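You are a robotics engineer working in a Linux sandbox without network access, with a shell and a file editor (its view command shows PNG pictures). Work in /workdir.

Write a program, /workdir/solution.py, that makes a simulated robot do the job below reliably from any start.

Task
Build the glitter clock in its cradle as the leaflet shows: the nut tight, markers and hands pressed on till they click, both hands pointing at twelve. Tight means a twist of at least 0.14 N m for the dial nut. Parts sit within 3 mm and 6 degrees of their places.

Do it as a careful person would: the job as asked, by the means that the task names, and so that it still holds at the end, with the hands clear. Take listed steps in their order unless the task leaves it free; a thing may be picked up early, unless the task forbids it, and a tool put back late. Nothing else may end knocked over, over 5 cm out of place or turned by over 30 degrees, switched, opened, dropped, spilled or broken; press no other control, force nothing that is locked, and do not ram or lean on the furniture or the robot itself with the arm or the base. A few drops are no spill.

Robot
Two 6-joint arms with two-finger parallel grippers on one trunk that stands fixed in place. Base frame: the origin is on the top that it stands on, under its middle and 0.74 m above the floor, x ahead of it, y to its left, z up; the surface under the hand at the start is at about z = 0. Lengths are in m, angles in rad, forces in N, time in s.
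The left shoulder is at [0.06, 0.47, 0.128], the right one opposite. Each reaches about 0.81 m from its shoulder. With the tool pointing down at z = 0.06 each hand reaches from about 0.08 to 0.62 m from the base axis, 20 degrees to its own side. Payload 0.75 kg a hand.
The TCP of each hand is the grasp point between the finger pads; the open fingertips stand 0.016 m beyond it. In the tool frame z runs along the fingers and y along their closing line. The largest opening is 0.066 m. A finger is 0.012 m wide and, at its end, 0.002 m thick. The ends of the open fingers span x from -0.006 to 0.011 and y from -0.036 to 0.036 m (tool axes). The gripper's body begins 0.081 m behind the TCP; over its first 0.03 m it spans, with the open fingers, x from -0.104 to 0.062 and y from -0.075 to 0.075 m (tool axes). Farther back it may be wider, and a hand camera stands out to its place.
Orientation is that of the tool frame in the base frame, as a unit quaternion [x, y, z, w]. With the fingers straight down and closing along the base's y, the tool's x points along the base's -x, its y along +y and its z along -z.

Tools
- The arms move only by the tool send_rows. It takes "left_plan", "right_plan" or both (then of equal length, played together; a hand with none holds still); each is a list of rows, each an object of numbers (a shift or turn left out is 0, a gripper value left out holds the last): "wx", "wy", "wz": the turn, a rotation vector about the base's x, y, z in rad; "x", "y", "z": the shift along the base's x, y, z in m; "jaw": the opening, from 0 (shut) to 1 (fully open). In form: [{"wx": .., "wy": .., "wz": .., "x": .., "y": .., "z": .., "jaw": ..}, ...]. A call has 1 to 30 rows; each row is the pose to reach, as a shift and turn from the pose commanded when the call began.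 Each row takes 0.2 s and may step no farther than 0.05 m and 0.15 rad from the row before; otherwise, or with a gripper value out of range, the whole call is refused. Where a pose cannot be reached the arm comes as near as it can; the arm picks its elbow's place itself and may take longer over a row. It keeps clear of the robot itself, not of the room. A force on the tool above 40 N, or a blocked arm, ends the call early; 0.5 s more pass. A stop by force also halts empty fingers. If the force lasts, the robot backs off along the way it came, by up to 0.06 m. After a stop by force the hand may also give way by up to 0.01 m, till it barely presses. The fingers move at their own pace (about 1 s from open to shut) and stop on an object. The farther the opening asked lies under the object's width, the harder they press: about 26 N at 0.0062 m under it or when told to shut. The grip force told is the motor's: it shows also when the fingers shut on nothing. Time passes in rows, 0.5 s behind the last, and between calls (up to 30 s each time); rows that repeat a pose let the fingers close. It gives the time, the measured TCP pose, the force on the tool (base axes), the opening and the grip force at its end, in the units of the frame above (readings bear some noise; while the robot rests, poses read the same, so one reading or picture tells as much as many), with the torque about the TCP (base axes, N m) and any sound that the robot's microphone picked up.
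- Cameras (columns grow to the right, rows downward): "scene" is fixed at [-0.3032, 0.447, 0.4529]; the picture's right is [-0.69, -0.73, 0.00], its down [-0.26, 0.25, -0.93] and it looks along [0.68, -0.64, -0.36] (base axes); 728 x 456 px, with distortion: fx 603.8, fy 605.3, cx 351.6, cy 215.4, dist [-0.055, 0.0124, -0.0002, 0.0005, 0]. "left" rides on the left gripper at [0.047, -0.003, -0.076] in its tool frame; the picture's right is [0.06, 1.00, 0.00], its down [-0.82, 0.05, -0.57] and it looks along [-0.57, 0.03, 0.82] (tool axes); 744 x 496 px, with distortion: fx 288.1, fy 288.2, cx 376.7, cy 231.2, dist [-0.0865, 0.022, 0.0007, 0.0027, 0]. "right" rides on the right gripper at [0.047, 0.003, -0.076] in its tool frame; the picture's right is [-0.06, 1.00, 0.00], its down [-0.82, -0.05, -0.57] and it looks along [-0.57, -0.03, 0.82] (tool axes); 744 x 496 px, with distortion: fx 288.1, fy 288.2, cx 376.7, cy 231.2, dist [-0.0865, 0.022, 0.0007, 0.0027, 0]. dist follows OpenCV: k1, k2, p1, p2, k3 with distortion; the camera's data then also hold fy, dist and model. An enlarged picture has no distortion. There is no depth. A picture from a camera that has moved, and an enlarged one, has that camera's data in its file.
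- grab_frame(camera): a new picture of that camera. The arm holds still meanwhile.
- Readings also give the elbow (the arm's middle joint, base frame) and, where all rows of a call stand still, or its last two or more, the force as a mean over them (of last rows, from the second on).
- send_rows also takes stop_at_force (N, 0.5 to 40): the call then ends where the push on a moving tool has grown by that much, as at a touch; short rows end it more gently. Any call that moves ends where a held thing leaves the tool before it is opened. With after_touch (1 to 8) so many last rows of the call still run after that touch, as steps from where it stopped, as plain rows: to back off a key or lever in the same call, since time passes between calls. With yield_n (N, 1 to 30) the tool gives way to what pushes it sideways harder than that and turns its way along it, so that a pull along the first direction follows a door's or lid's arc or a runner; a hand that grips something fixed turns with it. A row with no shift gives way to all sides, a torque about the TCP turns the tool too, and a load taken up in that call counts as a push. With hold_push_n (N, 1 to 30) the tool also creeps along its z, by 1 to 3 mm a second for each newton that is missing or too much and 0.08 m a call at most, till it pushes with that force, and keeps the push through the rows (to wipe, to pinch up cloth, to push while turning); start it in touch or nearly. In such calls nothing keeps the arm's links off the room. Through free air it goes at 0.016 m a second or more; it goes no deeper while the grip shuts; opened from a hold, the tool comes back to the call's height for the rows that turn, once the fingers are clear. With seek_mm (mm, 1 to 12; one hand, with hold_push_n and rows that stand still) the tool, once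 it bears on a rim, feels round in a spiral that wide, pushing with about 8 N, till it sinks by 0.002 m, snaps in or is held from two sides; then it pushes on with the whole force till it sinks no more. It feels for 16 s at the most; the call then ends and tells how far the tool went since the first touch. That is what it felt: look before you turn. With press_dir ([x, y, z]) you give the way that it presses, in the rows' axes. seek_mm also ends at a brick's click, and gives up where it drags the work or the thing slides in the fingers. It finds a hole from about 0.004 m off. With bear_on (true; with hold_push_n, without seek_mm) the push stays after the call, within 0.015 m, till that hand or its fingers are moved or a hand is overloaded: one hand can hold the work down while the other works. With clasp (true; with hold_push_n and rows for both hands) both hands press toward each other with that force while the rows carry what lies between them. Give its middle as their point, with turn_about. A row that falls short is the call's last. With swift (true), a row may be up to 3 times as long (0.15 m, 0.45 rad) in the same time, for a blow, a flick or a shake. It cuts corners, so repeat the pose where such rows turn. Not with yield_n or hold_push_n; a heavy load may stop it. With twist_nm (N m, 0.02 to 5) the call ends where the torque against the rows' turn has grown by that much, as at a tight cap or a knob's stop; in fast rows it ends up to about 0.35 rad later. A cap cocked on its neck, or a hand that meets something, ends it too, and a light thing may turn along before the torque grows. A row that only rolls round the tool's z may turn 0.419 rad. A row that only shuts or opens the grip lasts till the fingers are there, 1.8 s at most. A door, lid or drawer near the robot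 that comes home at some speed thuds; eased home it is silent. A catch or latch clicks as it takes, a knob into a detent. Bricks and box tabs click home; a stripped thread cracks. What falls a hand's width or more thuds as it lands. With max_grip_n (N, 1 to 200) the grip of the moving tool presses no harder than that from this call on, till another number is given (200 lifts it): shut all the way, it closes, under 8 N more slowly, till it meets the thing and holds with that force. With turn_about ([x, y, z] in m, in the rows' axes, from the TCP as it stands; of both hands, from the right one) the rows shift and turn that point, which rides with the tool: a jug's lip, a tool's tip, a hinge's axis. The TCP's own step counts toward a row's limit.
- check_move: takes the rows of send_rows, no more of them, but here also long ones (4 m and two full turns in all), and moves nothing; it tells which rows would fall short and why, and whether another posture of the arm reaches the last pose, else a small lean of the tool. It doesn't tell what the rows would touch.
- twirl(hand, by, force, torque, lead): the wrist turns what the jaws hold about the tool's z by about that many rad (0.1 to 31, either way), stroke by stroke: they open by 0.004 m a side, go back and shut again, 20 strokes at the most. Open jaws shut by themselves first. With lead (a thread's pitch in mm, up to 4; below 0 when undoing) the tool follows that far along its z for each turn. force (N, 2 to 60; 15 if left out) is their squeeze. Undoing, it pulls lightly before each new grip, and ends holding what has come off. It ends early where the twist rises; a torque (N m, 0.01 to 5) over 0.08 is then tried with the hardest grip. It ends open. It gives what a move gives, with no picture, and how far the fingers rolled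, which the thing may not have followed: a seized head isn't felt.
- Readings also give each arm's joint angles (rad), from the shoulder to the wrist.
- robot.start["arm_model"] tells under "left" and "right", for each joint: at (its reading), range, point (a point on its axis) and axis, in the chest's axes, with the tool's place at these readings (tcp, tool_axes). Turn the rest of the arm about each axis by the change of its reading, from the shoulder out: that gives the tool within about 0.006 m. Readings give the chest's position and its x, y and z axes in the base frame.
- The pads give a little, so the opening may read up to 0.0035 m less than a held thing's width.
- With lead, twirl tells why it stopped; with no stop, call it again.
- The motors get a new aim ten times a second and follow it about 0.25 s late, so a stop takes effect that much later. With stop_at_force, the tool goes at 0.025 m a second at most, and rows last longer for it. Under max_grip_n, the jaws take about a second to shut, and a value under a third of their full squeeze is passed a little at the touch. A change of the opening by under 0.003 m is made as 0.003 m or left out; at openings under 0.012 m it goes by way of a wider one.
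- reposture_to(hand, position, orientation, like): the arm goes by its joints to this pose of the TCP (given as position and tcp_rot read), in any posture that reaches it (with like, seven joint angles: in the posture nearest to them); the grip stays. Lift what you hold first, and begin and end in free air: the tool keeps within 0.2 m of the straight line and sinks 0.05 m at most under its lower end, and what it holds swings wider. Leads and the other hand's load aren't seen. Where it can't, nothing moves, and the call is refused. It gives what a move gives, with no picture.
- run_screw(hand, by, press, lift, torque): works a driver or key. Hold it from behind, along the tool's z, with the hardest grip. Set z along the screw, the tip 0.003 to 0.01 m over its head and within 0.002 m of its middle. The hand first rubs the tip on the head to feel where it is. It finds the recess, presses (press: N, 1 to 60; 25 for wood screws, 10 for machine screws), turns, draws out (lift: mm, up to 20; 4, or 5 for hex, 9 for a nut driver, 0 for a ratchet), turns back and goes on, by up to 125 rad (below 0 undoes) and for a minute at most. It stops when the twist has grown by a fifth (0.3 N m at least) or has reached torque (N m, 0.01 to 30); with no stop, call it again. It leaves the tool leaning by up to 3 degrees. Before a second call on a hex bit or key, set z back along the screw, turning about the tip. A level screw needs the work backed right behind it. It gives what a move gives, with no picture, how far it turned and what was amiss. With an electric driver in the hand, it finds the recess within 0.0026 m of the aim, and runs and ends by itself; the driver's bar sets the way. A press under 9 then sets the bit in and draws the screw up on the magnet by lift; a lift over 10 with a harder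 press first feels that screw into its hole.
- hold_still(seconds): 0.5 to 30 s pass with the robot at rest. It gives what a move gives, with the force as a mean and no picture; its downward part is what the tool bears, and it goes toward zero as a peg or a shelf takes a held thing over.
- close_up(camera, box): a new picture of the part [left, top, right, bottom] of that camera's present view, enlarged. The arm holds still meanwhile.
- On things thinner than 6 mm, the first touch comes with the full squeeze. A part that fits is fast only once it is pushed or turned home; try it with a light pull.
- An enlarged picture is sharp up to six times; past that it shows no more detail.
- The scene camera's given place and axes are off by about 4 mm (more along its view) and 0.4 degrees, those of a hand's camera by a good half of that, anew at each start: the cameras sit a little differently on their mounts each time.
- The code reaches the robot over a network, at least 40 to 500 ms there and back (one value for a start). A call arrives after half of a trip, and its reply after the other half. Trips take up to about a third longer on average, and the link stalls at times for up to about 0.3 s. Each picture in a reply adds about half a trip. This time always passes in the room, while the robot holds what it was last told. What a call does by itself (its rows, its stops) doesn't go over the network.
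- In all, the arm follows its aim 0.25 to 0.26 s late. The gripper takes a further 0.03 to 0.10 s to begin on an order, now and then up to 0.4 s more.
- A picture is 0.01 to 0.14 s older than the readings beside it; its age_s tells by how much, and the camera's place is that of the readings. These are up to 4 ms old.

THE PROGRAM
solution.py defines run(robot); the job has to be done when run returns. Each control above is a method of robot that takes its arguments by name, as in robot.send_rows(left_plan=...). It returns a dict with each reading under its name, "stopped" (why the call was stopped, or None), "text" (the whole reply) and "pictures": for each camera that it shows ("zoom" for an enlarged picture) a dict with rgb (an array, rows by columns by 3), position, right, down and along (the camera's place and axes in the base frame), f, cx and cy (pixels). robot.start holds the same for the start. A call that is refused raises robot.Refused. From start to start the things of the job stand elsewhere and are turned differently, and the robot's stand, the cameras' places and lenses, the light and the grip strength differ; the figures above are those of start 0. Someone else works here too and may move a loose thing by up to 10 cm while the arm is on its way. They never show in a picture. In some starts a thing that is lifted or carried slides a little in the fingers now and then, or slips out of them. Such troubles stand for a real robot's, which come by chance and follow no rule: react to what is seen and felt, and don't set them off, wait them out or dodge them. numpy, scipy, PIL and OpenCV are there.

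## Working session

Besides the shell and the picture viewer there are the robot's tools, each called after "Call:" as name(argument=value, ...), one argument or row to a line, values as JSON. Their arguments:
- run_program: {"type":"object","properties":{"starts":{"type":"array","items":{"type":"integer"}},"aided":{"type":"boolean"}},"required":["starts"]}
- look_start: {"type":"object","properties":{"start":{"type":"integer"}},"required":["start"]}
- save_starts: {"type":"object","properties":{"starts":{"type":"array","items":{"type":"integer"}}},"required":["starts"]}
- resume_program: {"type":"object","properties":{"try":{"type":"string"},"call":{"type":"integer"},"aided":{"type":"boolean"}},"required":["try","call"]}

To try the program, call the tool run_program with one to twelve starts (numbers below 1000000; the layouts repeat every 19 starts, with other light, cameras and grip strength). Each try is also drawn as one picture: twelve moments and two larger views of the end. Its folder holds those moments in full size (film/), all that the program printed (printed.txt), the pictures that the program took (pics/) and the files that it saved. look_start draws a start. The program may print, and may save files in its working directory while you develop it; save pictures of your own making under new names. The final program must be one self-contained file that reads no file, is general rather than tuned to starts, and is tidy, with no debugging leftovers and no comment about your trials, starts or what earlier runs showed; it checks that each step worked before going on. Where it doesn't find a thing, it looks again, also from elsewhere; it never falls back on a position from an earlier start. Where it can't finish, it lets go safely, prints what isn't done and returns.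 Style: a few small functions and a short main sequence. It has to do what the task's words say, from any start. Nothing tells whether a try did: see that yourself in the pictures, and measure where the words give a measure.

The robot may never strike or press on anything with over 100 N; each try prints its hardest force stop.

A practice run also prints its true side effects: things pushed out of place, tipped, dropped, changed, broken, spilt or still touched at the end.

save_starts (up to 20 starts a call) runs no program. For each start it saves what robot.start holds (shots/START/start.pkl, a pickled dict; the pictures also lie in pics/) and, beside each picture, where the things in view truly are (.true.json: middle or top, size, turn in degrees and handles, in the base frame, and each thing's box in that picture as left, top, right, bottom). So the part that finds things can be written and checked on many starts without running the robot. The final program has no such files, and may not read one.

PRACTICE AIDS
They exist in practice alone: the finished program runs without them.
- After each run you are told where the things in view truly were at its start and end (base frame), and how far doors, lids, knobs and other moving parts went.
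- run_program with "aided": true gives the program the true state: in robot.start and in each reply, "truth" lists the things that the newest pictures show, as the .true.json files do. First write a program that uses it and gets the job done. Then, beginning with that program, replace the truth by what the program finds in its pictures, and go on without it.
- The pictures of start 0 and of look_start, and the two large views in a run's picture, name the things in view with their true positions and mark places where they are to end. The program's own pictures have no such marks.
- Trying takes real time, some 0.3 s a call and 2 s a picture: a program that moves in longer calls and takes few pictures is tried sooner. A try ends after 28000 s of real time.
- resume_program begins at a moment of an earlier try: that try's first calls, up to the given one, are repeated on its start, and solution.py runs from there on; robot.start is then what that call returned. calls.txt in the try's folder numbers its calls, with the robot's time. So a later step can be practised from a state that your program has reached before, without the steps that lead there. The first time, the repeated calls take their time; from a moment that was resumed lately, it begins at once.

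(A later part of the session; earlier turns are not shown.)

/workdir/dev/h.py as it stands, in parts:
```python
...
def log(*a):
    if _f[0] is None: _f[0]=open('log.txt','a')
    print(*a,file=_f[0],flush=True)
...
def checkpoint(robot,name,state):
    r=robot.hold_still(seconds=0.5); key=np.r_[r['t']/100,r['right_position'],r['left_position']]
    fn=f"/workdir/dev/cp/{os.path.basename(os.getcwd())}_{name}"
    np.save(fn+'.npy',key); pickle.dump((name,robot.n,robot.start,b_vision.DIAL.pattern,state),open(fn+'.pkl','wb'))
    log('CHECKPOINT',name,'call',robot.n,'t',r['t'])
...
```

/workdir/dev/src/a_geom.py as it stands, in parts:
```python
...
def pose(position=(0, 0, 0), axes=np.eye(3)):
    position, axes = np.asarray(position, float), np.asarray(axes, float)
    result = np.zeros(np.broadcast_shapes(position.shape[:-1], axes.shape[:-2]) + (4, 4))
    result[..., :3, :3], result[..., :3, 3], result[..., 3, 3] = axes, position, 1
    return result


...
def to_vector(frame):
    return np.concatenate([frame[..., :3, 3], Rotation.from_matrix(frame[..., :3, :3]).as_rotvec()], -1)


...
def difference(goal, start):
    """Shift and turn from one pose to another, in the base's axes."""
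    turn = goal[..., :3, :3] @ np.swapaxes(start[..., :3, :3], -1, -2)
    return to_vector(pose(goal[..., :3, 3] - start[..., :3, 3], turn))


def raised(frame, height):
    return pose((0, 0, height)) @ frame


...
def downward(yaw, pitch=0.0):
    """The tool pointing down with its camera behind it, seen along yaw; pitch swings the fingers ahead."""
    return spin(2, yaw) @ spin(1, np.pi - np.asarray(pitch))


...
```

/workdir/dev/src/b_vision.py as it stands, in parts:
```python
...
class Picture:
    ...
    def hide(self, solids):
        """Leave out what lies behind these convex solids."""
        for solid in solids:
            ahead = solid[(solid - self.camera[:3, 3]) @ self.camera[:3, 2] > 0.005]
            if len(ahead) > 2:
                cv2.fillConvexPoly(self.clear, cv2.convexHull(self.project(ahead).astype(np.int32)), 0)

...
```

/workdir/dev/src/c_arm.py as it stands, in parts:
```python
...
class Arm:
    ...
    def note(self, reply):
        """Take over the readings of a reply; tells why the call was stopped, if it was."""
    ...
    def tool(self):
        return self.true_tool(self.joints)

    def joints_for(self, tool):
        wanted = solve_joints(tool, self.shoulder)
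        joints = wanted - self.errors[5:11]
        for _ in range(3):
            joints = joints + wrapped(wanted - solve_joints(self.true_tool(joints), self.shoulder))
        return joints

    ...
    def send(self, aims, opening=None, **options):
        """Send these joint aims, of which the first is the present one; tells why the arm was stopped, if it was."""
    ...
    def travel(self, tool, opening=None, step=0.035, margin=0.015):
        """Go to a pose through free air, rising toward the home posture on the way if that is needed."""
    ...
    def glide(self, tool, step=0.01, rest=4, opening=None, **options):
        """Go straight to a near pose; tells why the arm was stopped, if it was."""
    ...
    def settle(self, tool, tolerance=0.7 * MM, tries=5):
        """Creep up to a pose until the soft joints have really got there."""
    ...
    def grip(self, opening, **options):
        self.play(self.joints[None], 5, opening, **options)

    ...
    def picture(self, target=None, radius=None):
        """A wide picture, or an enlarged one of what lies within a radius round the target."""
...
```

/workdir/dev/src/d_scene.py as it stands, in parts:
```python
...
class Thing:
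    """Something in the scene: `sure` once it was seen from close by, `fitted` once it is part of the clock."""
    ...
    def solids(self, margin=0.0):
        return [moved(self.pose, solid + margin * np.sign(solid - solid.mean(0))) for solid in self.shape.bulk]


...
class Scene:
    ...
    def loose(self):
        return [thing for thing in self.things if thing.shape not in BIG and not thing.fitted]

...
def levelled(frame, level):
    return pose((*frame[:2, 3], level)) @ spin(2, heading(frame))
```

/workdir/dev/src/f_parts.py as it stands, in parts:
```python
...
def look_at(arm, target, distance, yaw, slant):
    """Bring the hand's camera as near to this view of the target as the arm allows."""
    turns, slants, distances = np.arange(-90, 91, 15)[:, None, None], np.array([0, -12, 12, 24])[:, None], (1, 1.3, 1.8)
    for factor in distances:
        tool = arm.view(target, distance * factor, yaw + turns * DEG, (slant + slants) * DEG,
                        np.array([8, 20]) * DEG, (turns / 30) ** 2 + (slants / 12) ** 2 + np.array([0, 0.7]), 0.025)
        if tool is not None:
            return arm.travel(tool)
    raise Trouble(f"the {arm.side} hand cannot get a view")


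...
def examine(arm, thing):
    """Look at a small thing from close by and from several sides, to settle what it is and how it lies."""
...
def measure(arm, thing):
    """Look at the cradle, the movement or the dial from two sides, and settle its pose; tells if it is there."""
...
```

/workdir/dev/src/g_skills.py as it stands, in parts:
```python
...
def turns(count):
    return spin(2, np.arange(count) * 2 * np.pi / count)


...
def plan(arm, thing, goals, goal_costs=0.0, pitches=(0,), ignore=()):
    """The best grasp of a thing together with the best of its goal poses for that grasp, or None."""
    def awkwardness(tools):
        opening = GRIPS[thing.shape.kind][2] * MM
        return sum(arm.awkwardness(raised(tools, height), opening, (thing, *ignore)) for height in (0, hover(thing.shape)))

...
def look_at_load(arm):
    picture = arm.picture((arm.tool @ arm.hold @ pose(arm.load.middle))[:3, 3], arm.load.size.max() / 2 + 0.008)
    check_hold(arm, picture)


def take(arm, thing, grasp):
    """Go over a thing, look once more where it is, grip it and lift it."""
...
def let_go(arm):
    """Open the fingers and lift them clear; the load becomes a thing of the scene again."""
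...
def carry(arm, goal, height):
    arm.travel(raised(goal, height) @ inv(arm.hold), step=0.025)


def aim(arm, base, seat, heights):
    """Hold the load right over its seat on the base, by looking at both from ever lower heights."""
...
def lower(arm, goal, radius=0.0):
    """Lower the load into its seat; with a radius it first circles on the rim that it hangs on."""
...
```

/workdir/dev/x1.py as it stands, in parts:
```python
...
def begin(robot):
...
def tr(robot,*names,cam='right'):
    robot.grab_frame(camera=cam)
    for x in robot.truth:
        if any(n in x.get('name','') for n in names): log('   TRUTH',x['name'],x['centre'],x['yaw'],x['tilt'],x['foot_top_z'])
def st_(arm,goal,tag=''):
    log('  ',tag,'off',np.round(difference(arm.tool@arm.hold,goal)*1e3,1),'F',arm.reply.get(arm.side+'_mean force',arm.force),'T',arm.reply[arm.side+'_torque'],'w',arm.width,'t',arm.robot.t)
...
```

```bash
cd /workdir; cat > solution.py <<'E'
import sys; sys.path.insert(0,'/workdir/dev')
from x1 import *
np.set_printoptions(linewidth=200,formatter={'float':lambda v:f'{v:5.1f}'})
import builtins; _l=builtins.log; builtins.log=lambda *a: None if a[0] in('   settle',) else _l(*a)
def run(robot):
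    robot,name,st=begin(robot); globals().update(st); mv=movement
    seat=pose((0,0,.0162))
    if name=='seated':
        cradle.pose=levelled(mv.pose,0); mv.pose=levelled(mv.pose,.0293)
        log(measure(R,dial))
        g,goal=plan(R,dial,(mv.pose@seat)[None],ignore=(cradle,mv))
        take(R,dial,g)
        beside=-.11*np.r_[inv(R.hold)[:2,3],0]/.076
        V=raised(mv.pose@seat,.05)@turns(12)@pose(beside)@inv(R.hold); c=R.awkwardness(V,.008)+np.minimum(np.arange(12),12-np.arange(12))**2/4; log(c)
        R.travel(V[c.argmin()],step=.025); look_at_load(R)
        p=R.picture(mv.middle,.05); p.hide(Thing(R.load,R.tool@R.hold).solids(MM))
        f=Fit([p],MOVEMENT,mv.pose,(4,4,.3,.2,.2,3),(5,2.5,1,.6)); log('side',difference(f.pose,mv.pose)*1e3,f.match); mv.pose=f.pose
        goal=mv.pose@seat; carry(R,goal,.045); look_at_load(R)
        R.settle(raised(goal,.036)@inv(R.hold)); look_at_load(R)
        checkpoint(robot,'dialover',st)
    goal=mv.pose@seat
    for h in(.029,.021,.014,.007,0):
        if h>.02: R.settle(raised(goal,h)@inv(R.hold),.45*MM,6)
        else: R.glide(raised(goal,h)@inv(R.hold),step=.003)
        look_at_load(R); st_(R,goal,h); tr(robot,'dial','movement')
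    d=st['dial']=let_go(R); tr(robot,'dial','movement','cradle'); log(measure(R,d),to_vector(inv(mv.pose)@d.pose)*1e3)
    checkpoint(robot,'dial',st)
E
```

```text
(no output)
```

Call:
resume_program(
  try="029_start0",
  call=164,
  aided=true,
)

```text
start 0: the program ran to its end; ended at 414 s after 58 calls; force stops 0; side effects: none; picture: runs/030_start0/film.png
truly, at the start (base frame, m): clock cradle middle [0.404, -0.241, 0.021], turned -178.0 degrees; clock movement middle [0.113, -0.256, 0.024], turned -76.0 degrees; glitter clock dial middle [0.408, -0.453, 0.05], turned -84.0 degrees; dial nut middle [0.437, -0.04, 0.005], turned -122.0 degrees; small hour marker middle [0.192, 0.111, 0.007], turned 105.0 degrees; small hour marker middle [0.308, 0.034, 0.012], turned -90.0 degrees; large hour marker middle [0.308, 0.079, 0.012], turned -90.0 degrees; small hour marker middle [0.353, 0.034, 0.012], turned -90.0 degrees; small hour marker middle [0.263, -0.011, 0.012], turned -90.0 degrees; large hour marker middle [0.308, -0.056, 0.012], turned -90.0 degrees; small hour marker middle [0.236, -0.134, 0.007], turned 20.0 degrees; small hour marker middle [0.308, -0.011, 0.012], turned -90.0 degrees; large hour marker middle [0.317, -0.142, 0.008], turned 90.0 degrees; small hour marker middle [0.482, 0.025, 0.007], turned -17.0 degrees; small hour marker middle [0.278, -0.198, 0.007], turned -131.0 degrees; large hour marker middle [0.113, -0.051, 0.008], turned 40.0 degrees
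truly, at the end (base frame, m): clock cradle middle [0.412, -0.234, 0.021], turned -178.0 degrees; clock movement middle [0.412, -0.239, 0.053], turned -178.0 degrees; glitter clock dial middle [0.412, -0.234, 0.047], turned -178.0 degrees; dial nut middle [0.437, -0.04, 0.005], turned -122.0 degrees; small hour marker middle [0.192, 0.111, 0.007], turned 105.0 degrees; small hour marker middle [0.308, 0.034, 0.012], turned -90.0 degrees; large hour marker middle [0.308, 0.079, 0.012], turned -90.0 degrees; small hour marker middle [0.353, 0.034, 0.012], turned -90.0 degrees; small hour marker middle [0.263, -0.011, 0.012], turned -90.0 degrees; large hour marker middle [0.308, -0.056, 0.012], turned -90.0 degrees; small hour marker middle [0.236, -0.134, 0.007], turned 20.0 degrees; small hour marker middle [0.308, -0.011, 0.012], turned -90.0 degrees; large hour marker middle [0.317, -0.142, 0.008], turned 90.0 degrees; small hour marker middle [0.482, 0.025, 0.007], turned -17.0 degrees; small hour marker middle [0.278, -0.198, 0.007], turned -131.0 degrees; large hour marker middle [0.113, -0.051, 0.008], turned 40.0 degrees
```

```bash
cd /workdir; cat runs/030*/log.txt | cut -c1-200 | grep -v 'dial nut'; cat runs/030*/printed.txt
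```

```text
RESTORED /workdir/dev/cp/029_start0_seated.npy 0.00029999999999996696
  pic 1 call 167 t 319.4
  pic 2 call 168 t 319.4
  pic 3 call 170 t 325.3
  pic 4 call 171 t 325.3
  measured dial [413.7 -452.3  45.0] -83.7 0.92
True
  plan dial right 0.0
  pic 5 call 173 t 330.4
   hover [ -0.1  -0.0  -0.0   0.1   1.3   1.0] 0.57
   gripped 0.0078 [  0.7   0.3   0.3  -4.3  -6.3   1.4]
  pic 6 call 180 t 345.2
   hold [ -0.1  -0.4   0.9  66.8   2.3 -25.5] 0.53 0.0078
[  0.0   0.2   1.0   2.2   4.0   6.4   9.9   inf   inf   inf   inf   0.2]
  pic 7 call 183 t 352.2
   hold [ -0.1  -0.0  -0.1   6.0  -1.4   0.9] 0.79 0.0078
  pic 8 call 184 t 352.2
side [ -1.1   0.1  -0.0  -0.1  -0.1  -1.2] 0.31775536854155806
  pic 9 call 186 t 356.2
   hold [  0.0  -0.0   0.1   7.6   0.2   0.2] 0.81 0.0078
  pic 10 call 190 t 363.2
   hold [ -0.0  -0.0  -0.0   2.2  -0.4  -0.2] 0.81 0.0078
CHECKPOINT dialover call 191 t 365.3
  pic 11 call 198 t 377.3
   hold [  0.0  -0.0   0.0   4.4   0.0  -0.9] 0.81 0.0078
   0.029 off [ -0.8  -0.2  28.2  -3.0   0.6   3.0] F [  3.0   2.4  -3.1] T [-0.17, -0.11, -0.03] w 0.0078 t 377.3
   TRUTH clock movement [0.413, -0.239, 0.053] -178.0 0 [0.029, 0.078]
   TRUTH glitter clock dial [0.411, -0.235, 0.079] -178.0 0 [0.074, 0.084]
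  pic 12 call 206 t 390.6
   hold [  0.0  -0.0   0.0   4.0   0.9  -1.8] 0.82 0.0078
   0.021 off [ -0.0   0.1  20.8  -3.2  -2.7   2.5] F [  4.2   1.5  -3.8] T [-0.17, -0.21, -0.01] w 0.0078 t 390.6
   TRUTH clock movement [0.412, -0.239, 0.053] -178.0 0 [0.029, 0.078]
   TRUTH glitter clock dial [0.411, -0.234, 0.072] -178.0 0 [0.066, 0.077]
  pic 13 call 209 t 394.3
   hold [ -0.0   0.0   0.0   1.0   0.4   2.4] 0.82 0.0078
   0.014 off [ -1.7  -0.1  16.3  -2.2  -2.2  -0.0] F [  1.2   1.3  -1.8] T [-0.15, 0.03, -0.07] w 0.0078 t 394.3
   TRUTH clock movement [0.412, -0.239, 0.053] -178.0 0 [0.029, 0.078]
   TRUTH glitter clock dial [0.41, -0.234, 0.067] -179.0 0 [0.062, 0.073]
  pic 14 call 212 t 398.2
   hold [  0.0   0.0  -0.0   1.1   0.1  -2.3] 0.78 0.0078
   0.007 off [  0.4  -0.8   6.8   2.6   3.7  -3.6] F [  2.3   1.2  -2.7] T [-0.16, -0.01, 0.02] w 0.0078 t 398.2
   TRUTH clock movement [0.412, -0.239, 0.053] -178.0 0 [0.029, 0.078]
   TRUTH glitter clock dial [0.412, -0.235, 0.058] -179.0 0 [0.052, 0.063]
  pic 15 call 215 t 401.8
   hold [ -0.0   0.0   0.0   0.8   0.1   1.0] 0.75 0.0078
   0 off [  0.0  -0.1   0.7  -2.4  -4.4   4.9] F [ -0.2  -0.3  -3.5] T [-0.14, -0.13, 0.02] w 0.0078 t 401.8
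   TRUTH clock movement [0.412, -0.239, 0.053] -178.0 0 [0.029, 0.078]
   TRUTH glitter clock dial [0.411, -0.234, 0.052] -178.0 0 [0.046, 0.057]
   TRUTH clock cradle [0.412, -0.234, 0.021] -178.0 0 [0.0, 0.042]
   TRUTH clock movement [0.412, -0.239, 0.053] -178.0 0 [0.029, 0.078]
   TRUTH glitter clock dial [0.412, -0.234, 0.047] -178.0 0 [0.042, 0.052]
  pic 16 call 221 t 411.5
False [ -0.0   0.1  16.9   2.6   4.4   4.9]
CHECKPOINT dial call 222 t 413.6
```

```bash
cd /workdir/dev; export OMP_NUM_THREADS=1; python3 o.py 030 2 640 8 13 15 16
```

```text
(no output)
```

View /tmp/m1.png

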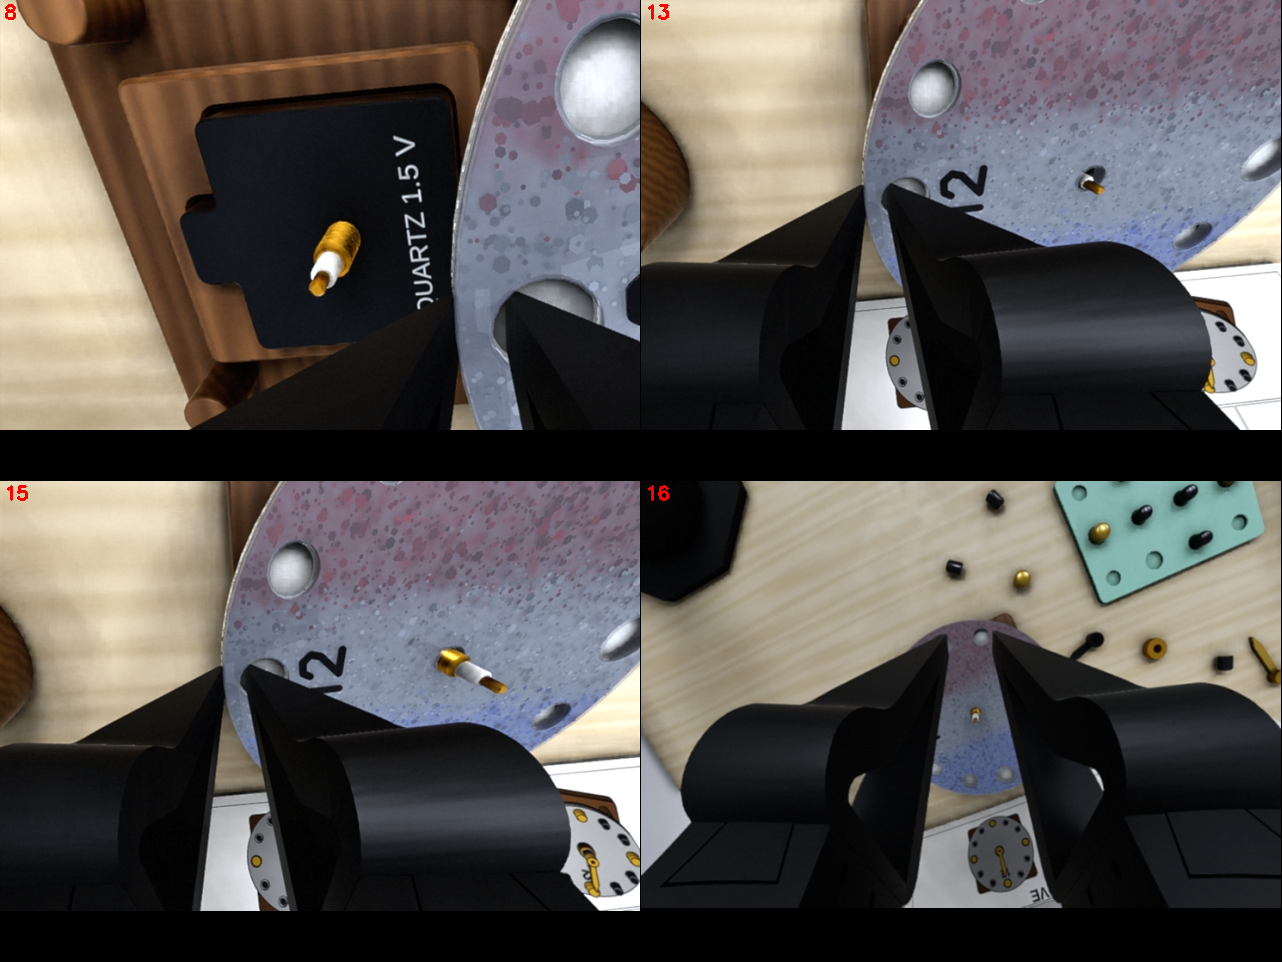

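```bash
cd /workdir/dev/src; python3 - <<'E'
s=open('f_parts.py').read()
s=s.replace("            return arm.travel(tool)\n","            return arm.travel(tool, FULL_OPENING)\n")
open('f_parts.py','w').write(s)
E
cd /workdir; cat > solution.py <<'E'
import sys; sys.path.insert(0,'/workdir/dev')
from x1 import *
np.set_printoptions(linewidth=200,formatter={'float':lambda v:f'{v:5.1f}'})
import builtins; _l=builtins.log; builtins.log=lambda *a: None if a[0] in('   settle',) else _l(*a)
def run(robot):
    robot,name,st=begin(robot); globals().update(st); mv=movement
    if name=='dial':
        dial.pose=levelled(dial.pose,.042); log(measure(R,dial),to_vector(inv(mv.pose)@dial.pose)*1e3)
        t=min(scene.loose(),key=lambda t:norm(t.place-(.442,-.038,0))); nut=examine(R,t)
        seat=pose((0,0,.0213))
        g,goal=plan(R,nut,dial.pose@seat@turns(24),pitches=(0,),ignore=(cradle,mv,dial)); st['turn']=inv(dial.pose)@goal
        take(R,nut,g); log('hold',to_vector(R.hold)[:3]*1e3)
        carry(R,goal,.025); aim(R,dial,st['turn'],(.02,)); log(R.joints)
        checkpoint(robot,'nutover',st)
    goal=dial.pose@st['turn']
    for h in(.011,.003,-.002):
        if h>0: R.settle(raised(goal,h)@inv(R.hold),.45*MM,6)
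        else: lower(R,raised(goal,h))
        look_at_load(R); st_(R,goal,h); tr(robot,'nut','dial')
    checkpoint(robot,'nuton',st)
    for k in range(4):
        R.note(robot.twirl(hand='right',by=6.28,force=15,lead=1.0,torque=.05)); log(R.reply['text'][:600] if k==0 else R.reply['stopped']); st_(R,goal,k); tr(robot,'nut','dial','cradle'); R.picture(goal[:3,3],.03)
E
```

```text
(no output)
```

Call:
resume_program(
  try="030_start0",
  call=222,
  aided=true,
)

```text
start 0: the program ran to its end; ended at 592 s after 57 calls; force stops 0; side effects: none; picture: runs/031_start0/film.png
truly, at the start (base frame, m): clock cradle middle [0.404, -0.241, 0.021], turned -178.0 degrees; clock movement middle [0.113, -0.256, 0.024], turned -76.0 degrees; glitter clock dial middle [0.408, -0.453, 0.05], turned -84.0 degrees; dial nut middle [0.437, -0.04, 0.005], turned -122.0 degrees; small hour marker middle [0.192, 0.111, 0.007], turned 105.0 degrees; small hour marker middle [0.308, 0.034, 0.012], turned -90.0 degrees; large hour marker middle [0.308, 0.079, 0.012], turned -90.0 degrees; small hour marker middle [0.353, 0.034, 0.012], turned -90.0 degrees; small hour marker middle [0.263, -0.011, 0.012], turned -90.0 degrees; large hour marker middle [0.308, -0.056, 0.012], turned -90.0 degrees; small hour marker middle [0.236, -0.134, 0.007], turned 20.0 degrees; small hour marker middle [0.308, -0.011, 0.012], turned -90.0 degrees; large hour marker middle [0.317, -0.142, 0.008], turned 90.0 degrees; small hour marker middle [0.482, 0.025, 0.007], turned -17.0 degrees; small hour marker middle [0.278, -0.198, 0.007], turned -131.0 degrees; large hour marker middle [0.113, -0.051, 0.008], turned 40.0 degrees
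truly, at the end (base frame, m): clock cradle middle [0.416, -0.236, 0.021], turned -178.0 degrees; clock movement middle [0.416, -0.241, 0.053], turned -178.0 degrees; glitter clock dial middle [0.416, -0.236, 0.047], turned -179.0 degrees; dial nut middle [0.416, -0.236, 0.061], turned 49.0 degrees; small hour marker middle [0.192, 0.111, 0.007], turned 105.0 degrees; small hour marker middle [0.308, 0.034, 0.012], turned -90.0 degrees; large hour marker middle [0.308, 0.079, 0.012], turned -90.0 degrees; small hour marker middle [0.353, 0.034, 0.012], turned -90.0 degrees; small hour marker middle [0.263, -0.011, 0.012], turned -90.0 degrees; large hour marker middle [0.308, -0.056, 0.012], turned -90.0 degrees; small hour marker middle [0.236, -0.134, 0.007], turned 20.0 degrees; small hour marker middle [0.308, -0.011, 0.012], turned -90.0 degrees; large hour marker middle [0.317, -0.142, 0.008], turned 90.0 degrees; small hour marker middle [0.482, 0.025, 0.007], turned -17.0 degrees; small hour marker middle [0.278, -0.198, 0.007], turned -131.0 degrees; large hour marker middle [0.113, -0.051, 0.008], turned 40.0 degrees
```

```bash
cd /workdir; cat runs/031*/log.txt | cut -c1-260; cat runs/031*/printed.txt
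```

```text
RESTORED /workdir/dev/cp/030_start0_dial.npy 0.0004999999999999727
  pic 1 call 224 t 415.4
  pic 2 call 225 t 415.4
  pic 3 call 227 t 421.3
  pic 4 call 228 t 421.3
  measured dial [416.8 -232.9  41.7] -178.1 0.98
True [ -0.6   0.1  12.4  -1.2   0.2   4.3]
  pic 5 call 230 t 427.7
  pic 6 call 231 t 427.7
  pic 7 call 233 t 433.3
  pic 8 call 234 t 433.3
   recognise [('nut', 0.64), ('large marker', 0.18), ('minute hand', 0.03), ('lying large marker', 0.26), ('lying large marker', 0.26)]
  examined nut [441.8 -38.9   4.6] 99 0.64
  plan nut right 2.4
  pic 9 call 236 t 436.7
   hover [  0.1   0.3  -0.1   0.0  -0.0   1.8] 0.67
   gripped 0.021 [  1.0   0.9   2.3   4.8  -5.7   1.4]
  pic 10 call 242 t 449.0
   hold [ -0.5  -0.1   0.6   0.5  12.7   2.3] 0.75 0.021
hold [ -2.3  -0.1   4.9]
  pic 11 call 247 t 461.3
   hold [  0.1  -0.0  -0.0   0.0  -0.5   3.1] 0.44 0.021
  pic 12 call 248 t 461.3
   aim [ -0.2  -0.2   0.1  -0.5  -0.3  -0.4] 0.93 319
[  0.6   0.3   0.0  -0.0   1.3   1.4]
CHECKPOINT nutover call 249 t 463.7
  pic 13 call 253 t 469.8
   hold [  0.0  -0.0   0.0   0.1  -1.9   3.0] 0.45 0.021
   0.011 off [ -0.4  -0.3  10.2  -1.9  -1.7  -8.8] F [ -1.4  -1.0  -1.3] T [0.07, 0.0, 0.0] w 0.021 t 469.8
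   TRUTH glitter clock dial [0.412, -0.234, 0.047] -178.0 0 [0.042, 0.052]
   TRUTH dial nut [0.411, -0.234, 0.078] 111.0 1 [0.074, 0.083]
  pic 14 call 261 t 482.7
   hold [ -0.0  -0.1   0.1   0.6  -0.9   2.5] 0.49 0.021
   0.003 off [ -0.4   0.1   3.3   0.3   0.9  -0.7] F [  0.4   0.8  -1.0] T [-0.02, 0.18, -0.05] w 0.021 t 482.7
   TRUTH glitter clock dial [0.412, -0.234, 0.047] -178.0 0 [0.042, 0.052]
   TRUTH dial nut [0.411, -0.234, 0.072] 112.0 0 [0.067, 0.076]
   lower 0.0 [  0.1  -1.6  -0.1  -0.3  -5.5   1.8] [  3.2   1.6  -1.4]
  pic 15 call 265 t 486.9
   hold [ -0.1  -0.0   0.1   0.0   4.5   2.4] 0.54 0.021
   -0.002 off [  0.2  -1.7  -2.2   2.8  -2.2  -0.5] F [  3.2   1.6  -1.4] T [0.08, 0.03, -0.01] w 0.021 t 486.9
   TRUTH glitter clock dial [0.412, -0.234, 0.047] -178.0 0 [0.042, 0.052]
   TRUTH dial nut [0.411, -0.236, 0.066] 112.0 1 [0.061, 0.071]
CHECKPOINT nuton call 267 t 489.1
  [268 twirl] the grip shut on nothing []
t: 540.2
left_position: [0.3203, 0.4485, 0.264]
left_tcp_rot: [0.042, 0.999, -0.012, -0.001]
left_ft_force: [0.8, -0.4, 0.6]
left_mean force: [-0.05, -0.01, 0.13]
left_torque: [0.03, 0.01, -0.04]
left_width: 0.0661
left_grip_force: 0.0
left_joint angles: [0.065, -0.316, 0.0, 1.778, 0.024, 1.682, -0.016]
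left_elbow: [0.0239, 0.472, 0.432]
right_position: [0.4173, -0.2369, 0.0816]
right_tcp_rot: [-0.458, 0.889, -0.011, 0.011]
right_ft_force: [0.3, -0.6, 2.5]
right_mean force: [0.75, 0.41, 3.06]
right_torque: [-0.08, 0.1, 0.01]
right_width: 0.0039
right_grip_force: 16.0
right_joint angles: [0.588
   0 off [  5.1   0.2  -2.1 -28.3  -9.2 1736.3] F [0.75, 0.41, 3.06] T [-0.08, 0.1, 0.01] w 0.0039 t 540.2
   TRUTH clock cradle [0.416, -0.236, 0.021] -178.0 0 [0.0, 0.042]
   TRUTH glitter clock dial [0.415, -0.236, 0.047] -178.0 0 [0.042, 0.052]
   TRUTH dial nut [0.416, -0.236, 0.061] 46.0 0 [0.056, 0.065]
  pic 16 call 270 t 540.2
  [271 twirl] the twist at the wrist rose to the torque asked for []
the twist at the wrist rose to the torque asked for
   1 off [  3.9  -2.0  -1.9   3.1 -17.9 524.4] F [-0.49, -0.14, -0.38] T [0.1, -0.07, -0.02] w 0.03 t 564.6
   TRUTH clock cradle [0.416, -0.236, 0.021] -178.0 0 [0.0, 0.042]
   TRUTH glitter clock dial [0.415, -0.236, 0.047] -178.0 0 [0.042, 0.052]
   TRUTH dial nut [0.416, -0.236, 0.061] 50.0 0 [0.056, 0.065]
  pic 17 call 273 t 564.6
  [274 twirl] the twist at the wrist rose to the torque asked for []
the twist at the wrist rose to the torque asked for
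   2 off [  4.2  -1.3  -1.4   6.9 -20.4 306.6] F [-1.81, -1.69, -0.74] T [0.13, -0.09, -0.06] w 0.0109 t 577.4
   TRUTH clock cradle [0.416, -0.236, 0.021] -178.0 0 [0.0, 0.042]
   TRUTH glitter clock dial [0.416, -0.236, 0.047] -179.0 0 [0.042, 0.052]
   TRUTH dial nut [0.416, -0.236, 0.061] 49.0 0 [0.056, 0.065]
  pic 18 call 276 t 577.4
  [277 twirl] the twist at the wrist rose to the torque asked for []
the twist at the wrist rose to the torque asked for
   3 off [  4.8  -1.5  -1.0  16.4 -24.8 -143.6] F [-1.15, -0.87, -0.41] T [0.13, -0.06, -0.06] w 0.0109 t 590.8
   TRUTH clock cradle [0.416, -0.236, 0.021] -178.0 0 [0.0, 0.042]
   TRUTH glitter clock dial [0.416, -0.236, 0.047] -179.0 0 [0.042, 0.052]
   TRUTH dial nut [0.416, -0.236, 0.061] 49.0 0 [0.056, 0.065]
  pic 19 call 279 t 590.8
```

```bash
cd /workdir/dev; export OMP_NUM_THREADS=1; python3 o.py 031 3 430 13 14 15 16 17 19; tail -15 ../runs/031_start0/calls.txt
```

```text
265 487.2 s close_up
266 487.7 s grab_frame
267 489.1 s hold_still
268 540.2 s twirl
269 540.5 s grab_frame
270 540.9 s close_up
271 564.6 s twirl
272 564.9 s grab_frame
273 565.3 s close_up
274 577.4 s twirl
275 577.7 s grab_frame
276 578.1 s close_up
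277 590.8 s twirl
278 591.1 s grab_frame
279 591.5 s close_up
```

View /tmp/m1.png

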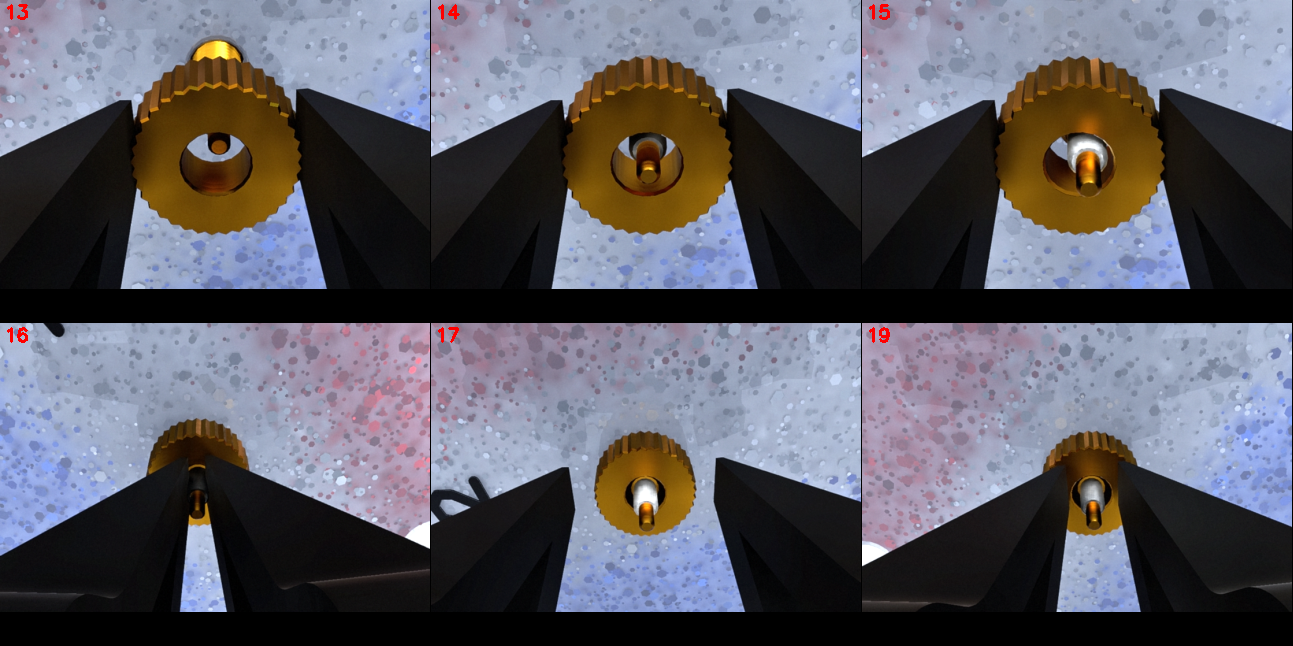

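```bash
cd /workdir; cat > solution.py <<'E'
import sys; sys.path.insert(0,'/workdir/dev')
from x1 import *
np.set_printoptions(linewidth=200,formatter={'float':lambda v:f'{v:5.1f}'})
import builtins; _l=builtins.log; builtins.log=lambda *a: None if a[0] in('   settle',) or a[0].startswith('  pic') else _l(*a)
def roll(arm,by,step=.4,rest=2,**o):
    n=int(abs(by)/step)+1
    return arm.send(arm.joints+np.outer(np.r_[np.linspace(0,by,n+1),[by]*rest],np.eye(6)[5]),**o)
def T(robot):
    robot.grab_frame(camera='right'); log('      ',[(x['name'][-6:],x['centre'],x['yaw']) for x in robot.truth if x['name'][-4:] in('adle',' nut','dial','ment')])
def run(robot):
    robot,name,st=begin(robot); globals().update(st); mv=movement
    goal=dial.pose@st['turn']
    for h in(-.005,-.008): lower(R,raised(goal,h)); T(robot)
    R.grip(.033); R.load=None; T(robot)
    tools=dial.pose@turns(72)@pose((0,.0028,.013))@downward(-np.pi/2); J=R.joints_for(tools); c=R.awkwardness(tools,.033,(dial,mv)); o=np.argsort(J[:,5]); log(J[o,5][::3]);log(c[o][::3])
    t=tools[np.abs(J[:,5]+2.0).argmin()]
    R.glide(raised(R.tool,.03)); R.travel(raised(t,.025)); R.settle(t,.4*MM,8); T(robot)
    checkpoint(robot,'nutgrip',st)
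    for k in range(9):
        R.grip(0); w=R.width; q=R.joints[5]
        s=roll(R,4.0,twist_nm=.1); log(k,w,'rolled',round(R.joints[5]-q,2),s,'T',R.reply['right_torque'],'F',R.force,'t',robot.t); T(robot)
        R.grip(.031); roll(R,-2-R.joints[5]); log('   off',difference(R.tool,t)*1e3)
        if s: break
    R.picture(goal[:3,3],.03)
    checkpoint(robot,'snug',st)
E
```

```text
(no output)
```

Call:
resume_program(
  try="031_start0",
  call=267,
  aided=true,
)

```text
start 0: the program ran to its end; ended at 594 s after 47 calls; force stops 0; side effects: none; picture: runs/032_start0/film.png
truly, at the start (base frame, m): clock cradle middle [0.404, -0.241, 0.021], turned -178.0 degrees; clock movement middle [0.113, -0.256, 0.024], turned -76.0 degrees; glitter clock dial middle [0.408, -0.453, 0.05], turned -84.0 degrees; dial nut middle [0.437, -0.04, 0.005], turned -122.0 degrees; small hour marker middle [0.192, 0.111, 0.007], turned 105.0 degrees; small hour marker middle [0.308, 0.034, 0.012], turned -90.0 degrees; large hour marker middle [0.308, 0.079, 0.012], turned -90.0 degrees; small hour marker middle [0.353, 0.034, 0.012], turned -90.0 degrees; small hour marker middle [0.263, -0.011, 0.012], turned -90.0 degrees; large hour marker middle [0.308, -0.056, 0.012], turned -90.0 degrees; small hour marker middle [0.236, -0.134, 0.007], turned 20.0 degrees; small hour marker middle [0.308, -0.011, 0.012], turned -90.0 degrees; large hour marker middle [0.317, -0.142, 0.008], turned 90.0 degrees; small hour marker middle [0.482, 0.025, 0.007], turned -17.0 degrees; small hour marker middle [0.278, -0.198, 0.007], turned -131.0 degrees; large hour marker middle [0.113, -0.051, 0.008], turned 40.0 degrees
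truly, at the end (base frame, m): clock cradle middle [0.41, -0.236, 0.021], turned 179.0 degrees; clock movement middle [0.41, -0.24, 0.053], turned 179.0 degrees; glitter clock dial middle [0.41, -0.235, 0.047], turned 179.0 degrees; dial nut middle [0.41, -0.235, 0.058], turned -124.0 degrees; small hour marker middle [0.192, 0.111, 0.007], turned 105.0 degrees; small hour marker middle [0.308, 0.034, 0.012], turned -90.0 degrees; large hour marker middle [0.308, 0.079, 0.012], turned -90.0 degrees; small hour marker middle [0.353, 0.034, 0.012], turned -90.0 degrees; small hour marker middle [0.263, -0.011, 0.012], turned -90.0 degrees; large hour marker middle [0.308, -0.056, 0.012], turned -90.0 degrees; small hour marker middle [0.236, -0.134, 0.007], turned 20.0 degrees; small hour marker middle [0.308, -0.011, 0.012], turned -90.0 degrees; large hour marker middle [0.317, -0.142, 0.008], turned 90.0 degrees; small hour marker middle [0.482, 0.025, 0.007], turned -17.0 degrees; small hour marker middle [0.278, -0.198, 0.007], turned -131.0 degrees; large hour marker middle [0.113, -0.051, 0.008], turned 40.0 degrees
```

```bash
cd /workdir; cat runs/032*/log.txt | cut -c1-260; cat runs/032*/printed.txt
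```

```text
RESTORED /workdir/dev/cp/031_start0_nuton.npy 0.0003000000000000086
   lower 0.0 [ -0.3  -0.9   0.3   3.8  -4.8  -0.6] [  0.8   0.9  -1.3]
       [('cradle', [0.412, -0.234, 0.021], -178.0), ('vement', [0.412, -0.239, 0.053], -178.0), ('k dial', [0.412, -0.234, 0.047], -178.0), ('al nut', [0.411, -0.235, 0.064], 112.0)]
   lower 0.0 [  0.3  -0.7   0.6   1.2  -5.8   1.2] [  0.7   0.2  -2.6]
       [('cradle', [0.412, -0.235, 0.021], -178.0), ('vement', [0.412, -0.24, 0.053], -178.0), ('k dial', [0.411, -0.235, 0.047], -178.0), ('al nut', [0.412, -0.235, 0.061], 112.0)]
       [('cradle', [0.412, -0.235, 0.021], -178.0), ('vement', [0.412, -0.24, 0.053], -178.0), ('k dial', [0.411, -0.235, 0.047], -178.0), ('al nut', [0.412, -0.235, 0.061], 112.0)]
[ -3.1  -2.8  -2.5  -2.3  -2.0  -1.8  -1.5  -1.2  -1.0  -0.7  -0.4  -0.2   0.1   0.3   0.6   0.9   1.1   1.4   1.7   1.9   2.2   2.4   2.7   3.0]
[  inf   1.4   0.9   0.5   0.2   0.0   0.0   0.0   0.0   0.0   0.0   0.0   0.0   0.0   0.0   0.0   0.0   0.0   0.0   0.1   0.3   0.7   1.2   inf]
       [('cradle', [0.412, -0.235, 0.021], -178.0), ('vement', [0.412, -0.24, 0.053], -178.0), ('k dial', [0.411, -0.235, 0.047], -178.0), ('al nut', [0.412, -0.235, 0.061], 112.0)]
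CHECKPOINT nutgrip call 282 t 515.0
0 0.0204 rolled 3.99 None T [-0.08, 0.01, 0.08] F [ -3.6  -2.5  -3.0] t 520.8
       [('cradle', [0.409, -0.237, 0.021], -179.0), ('vement', [0.41, -0.241, 0.058], -179.0), ('k dial', [0.41, -0.236, 0.052], -179.0), ('al nut', [0.41, -0.236, 0.065], -118.0)]
   off [ -0.9  -1.3   4.8 -33.5  55.8 -42.2]
1 0.021 rolled 3.98 None T [-0.05, 0.08, 0.02] F [  1.3   1.0   1.9] t 533.0
       [('cradle', [0.41, -0.236, 0.021], -179.0), ('vement', [0.41, -0.24, 0.054], 180.0), ('k dial', [0.41, -0.235, 0.048], -180.0), ('al nut', [0.411, -0.235, 0.061], 15.0)]
   off [ -2.4  -1.5   5.4 -56.0 101.5 -38.0]
2 0.0207 rolled 3.98 None T [0.07, -0.04, 0.02] F [ -1.2  -2.7   1.6] t 546.4
       [('cradle', [0.41, -0.236, 0.021], -179.0), ('vement', [0.41, -0.241, 0.054], -180.0), ('k dial', [0.41, -0.235, 0.048], -180.0), ('al nut', [0.41, -0.235, 0.06], 146.0)]
   off [ -3.8  -2.5   4.8 -77.9 143.0 -43.2]
3 0.0213 rolled 3.98 None T [0.0, -0.02, 0.03] F [ -1.7  -2.9   1.1] t 559.9
       [('cradle', [0.409, -0.237, 0.021], -180.0), ('vement', [0.41, -0.241, 0.056], -180.0), ('k dial', [0.409, -0.236, 0.051], -179.0), ('al nut', [0.41, -0.236, 0.062], -93.0)]
   off [ -4.2  -3.3   4.6 -101.4 193.3 -48.4]
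4 0.0213 rolled 3.99 None T [0.0, -0.1, 0.1] F [  0.2  -1.3   4.8] t 573.2
       [('cradle', [0.407, -0.239, 0.021], 180.0), ('vement', [0.407, -0.244, 0.054], 180.0), ('k dial', [0.407, -0.239, 0.047], 180.0), ('al nut', [0.407, -0.239, 0.059], 24.0)]
   off [ -4.5  -2.7   4.6 -127.9 225.8 -35.2]
  [309 send_rows] stopped in row 13 (right hand): the held thing left the tool; the commanded pose is now the measured one []
5 0.021 rolled 3.99 stopped in row 13 (right hand): the held thing left the tool; the commanded pose is now the measured one T [0.06, -0.21, 0.01] F [ -1.2  -1.5   0.0] t 586.2
       [('cradle', [0.41, -0.236, 0.021], 179.0), ('vement', [0.41, -0.241, 0.053], 180.0), ('k dial', [0.41, -0.236, 0.047], 179.0), ('al nut', [0.41, -0.236, 0.058], -110.0)]
   off [ -8.6   3.4  12.0 -137.2 259.9 -27.6]
  pic 1 call 313 t 592.4
CHECKPOINT snug call 314 t 594.2
```

```bash
cd /workdir; cat > solution.py <<'E'
import sys; sys.path.insert(0,'/workdir/dev')
from x1 import *
np.set_printoptions(linewidth=200,formatter={'float':lambda v:f'{v:5.1f}'})
import builtins; _l=builtins.log; builtins.log=lambda *a: None if a[0] in('   settle',) or str(a[0]).startswith('  pic') else _l(*a)
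def T(robot):
    robot.grab_frame(camera='right'); log('      ',[(x['name'][-6:],x['centre'],x['yaw']) for x in robot.truth if x['name'][-4:] in('adle',' nut','dial','ment')])
def run(robot):
    robot,name,st=begin(robot); globals().update(st); mv=movement
    t=R.tool
    for k in range(7):
        R.note(robot.twirl(hand='right',by=6.28,force=15,lead=0.5,torque=.2)); log(k,R.reply['stopped'],'T',R.reply['right_torque'],'F',R.force,'t',robot.t,R.width,R.joints[5]); 
        log('   tip',(inv(dial.pose)@R.tool@pose((-.0028,0,0)))[:3,2:].T*1e3); T(robot)
        log([l for l in R.reply['text'].split('\n') if not l.startswith(('left','right_','chest'))])
        if R.reply['stopped']: break
    R.picture(dial.middle,.03)
E
```

```text
(no output)
```

Call:
resume_program(
  try="032_start0",
  call=282,
  aided=true,
)

```text
start 0: the program ran to its end; ended at 779 s after 15 calls; force stops 0; side effects: none; picture: runs/033_start0/film.png
truly, at the start (base frame, m): clock cradle middle [0.404, -0.241, 0.021], turned -178.0 degrees; clock movement middle [0.113, -0.256, 0.024], turned -76.0 degrees; glitter clock dial middle [0.408, -0.453, 0.05], turned -84.0 degrees; dial nut middle [0.437, -0.04, 0.005], turned -122.0 degrees; small hour marker middle [0.192, 0.111, 0.007], turned 105.0 degrees; small hour marker middle [0.308, 0.034, 0.012], turned -90.0 degrees; large hour marker middle [0.308, 0.079, 0.012], turned -90.0 degrees; small hour marker middle [0.353, 0.034, 0.012], turned -90.0 degrees; small hour marker middle [0.263, -0.011, 0.012], turned -90.0 degrees; large hour marker middle [0.308, -0.056, 0.012], turned -90.0 degrees; small hour marker middle [0.236, -0.134, 0.007], turned 20.0 degrees; small hour marker middle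 [0.308, -0.011, 0.012], turned -90.0 degrees; large hour marker middle [0.317, -0.142, 0.008], turned 90.0 degrees; small hour marker middle [0.482, 0.025, 0.007], turned -17.0 degrees; small hour marker middle [0.278, -0.198, 0.007], turned -131.0 degrees; large hour marker middle [0.113, -0.051, 0.008], turned 40.0 degrees
truly, at the end (base frame, m): clock cradle middle [0.421, -0.226, 0.021], turned 177.0 degrees; clock movement middle [0.421, -0.231, 0.053], turned 177.0 degrees; glitter clock dial middle [0.421, -0.226, 0.047], turned 176.0 degrees; dial nut middle [0.421, -0.226, 0.056], turned 99.0 degrees; small hour marker middle [0.192, 0.111, 0.007], turned 105.0 degrees; small hour marker middle [0.308, 0.034, 0.012], turned -90.0 degrees; large hour marker middle [0.308, 0.079, 0.012], turned -90.0 degrees; small hour marker middle [0.353, 0.034, 0.012], turned -90.0 degrees; small hour marker middle [0.263, -0.011, 0.012], turned -90.0 degrees; large hour marker middle [0.308, -0.056, 0.012], turned -90.0 degrees; small hour marker middle [0.236, -0.134, 0.007], turned 20.0 degrees; small hour marker middle [0.308, -0.011, 0.012], turned -90.0 degrees; large hour marker middle [0.317, -0.142, 0.008], turned 90.0 degrees; small hour marker middle [0.482, 0.025, 0.007], turned -17.0 degrees; small hour marker middle [0.278, -0.198, 0.007], turned -131.0 degrees; large hour marker middle [0.113, -0.051, 0.008], turned 40.0 degrees
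```

```bash
cd /workdir; cat runs/033*/log.txt | cut -c1-460; cat runs/033*/printed.txt
```

```text
RESTORED /workdir/dev/cp/032_start0_nutgrip.npy 0.0003999999999999837
0 None T [0.06, -0.04, 0.03] F [ -6.2  -3.7  -1.4] t 534.9 0.033 1.9642595237822291
   tip [[  2.8  -0.9 -1000.0]
 [  0.5   0.7  13.0]]
       [('cradle', [0.411, -0.235, 0.021], -179.0), ('vement', [0.411, -0.241, 0.053], -179.0), ('k dial', [0.411, -0.235, 0.047], -179.0), ('al nut', [0.411, -0.236, 0.06], 111.0)]
['t: 534.9', 'fingers rolled: 6.283', 'strokes: 3']
1 None T [0.0, -0.16, 0.05] F [  1.5   3.2   0.1] t 562.6 0.0328 1.9362172681186816
   tip [[ -0.5   1.9 -1000.0]
 [  1.2   2.9  10.5]]
       [('cradle', [0.41, -0.236, 0.021], -179.0), ('vement', [0.41, -0.241, 0.053], -179.0), ('k dial', [0.409, -0.236, 0.047], -179.0), ('al nut', [0.41, -0.236, 0.06], 121.0)]
['t: 562.6', 'fingers rolled: 6.283', 'strokes: 3']
2 None T [0.03, -0.13, -0.01] F [ -2.8  -1.4  -0.6] t 603.5 0.033 2.0565222741401668
   tip [[ -3.8  -0.1 -1000.0]
 [  2.2   0.1  11.3]]
       [('cradle', [0.41, -0.236, 0.021], -179.0), ('vement', [0.41, -0.241, 0.053], -180.0), ('k dial', [0.41, -0.236, 0.047], 180.0), ('al nut', [0.41, -0.236, 0.059], 126.0)]
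['t: 603.5', 'fingers rolled: 6.283', 'strokes: 5']
3 None T [0.05, -0.15, 0.03] F [  2.6   0.7  -1.0] t 644.1 0.0339 2.010701872259304
   tip [[ -6.8  -2.9 -1000.0]
 [  2.2   1.4  10.7]]
       [('cradle', [0.41, -0.236, 0.021], -179.0), ('vement', [0.41, -0.241, 0.053], -179.0), ('k dial', [0.409, -0.236, 0.047], -179.0), ('al nut', [0.41, -0.236, 0.058], 126.0)]
['t: 644.1', 'fingers rolled: 6.283', 'strokes: 5']
4 None T [0.04, 0.01, 0.0] F [  2.7   1.8   0.5] t 709.3 0.0661 2.079707820655755
   tip [[ -7.9   1.2 -1000.0]
 [  0.4   3.8  15.8]]
       [('cradle', [0.412, -0.236, 0.021], 180.0), ('vement', [0.412, -0.242, 0.053], 180.0), ('k dial', [0.412, -0.237, 0.047], 180.0), ('al nut', [0.412, -0.237, 0.057], 143.0)]
['t: 709.3', 'fingers rolled: 6.283', 'strokes: 5']
5 None T [0.03, -0.17, 0.06] F [ -1.0   0.7  -0.7] t 745.2 0.0325 2.047295187315927
   tip [[ -3.9   2.7 -1000.0]
 [  0.6   3.4  15.6]]
       [('cradle', [0.412, -0.238, 0.021], 179.0), ('vement', [0.412, -0.243, 0.053], 179.0), ('k dial', [0.411, -0.238, 0.047], 178.0), ('al nut', [0.412, -0.238, 0.057], 145.0)]
['t: 745.2', 'fingers rolled: 6.283', 'strokes: 4']
  [295 twirl] the grip shut on nothing []
6 the grip shut on nothing T [-0.11, 0.09, 0.01] F [  1.0   0.9   0.5] t 778.0 0.0 -0.3797155602090819
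   tip [[ -9.3   4.1 -999.9]
 [ -1.9   2.3  18.5]]
       [('cradle', [0.421, -0.226, 0.021], 177.0), ('vement', [0.421, -0.231, 0.053], 177.0), ('k dial', [0.421, -0.226, 0.047], 176.0), ('al nut', [0.421, -0.226, 0.056], 99.0)]
['t: 778.0', 'fingers rolled: 1.693', 'strokes: 2', 'stopped: the grip shut on nothing']
  pic 1 call 297 t 778.0
```

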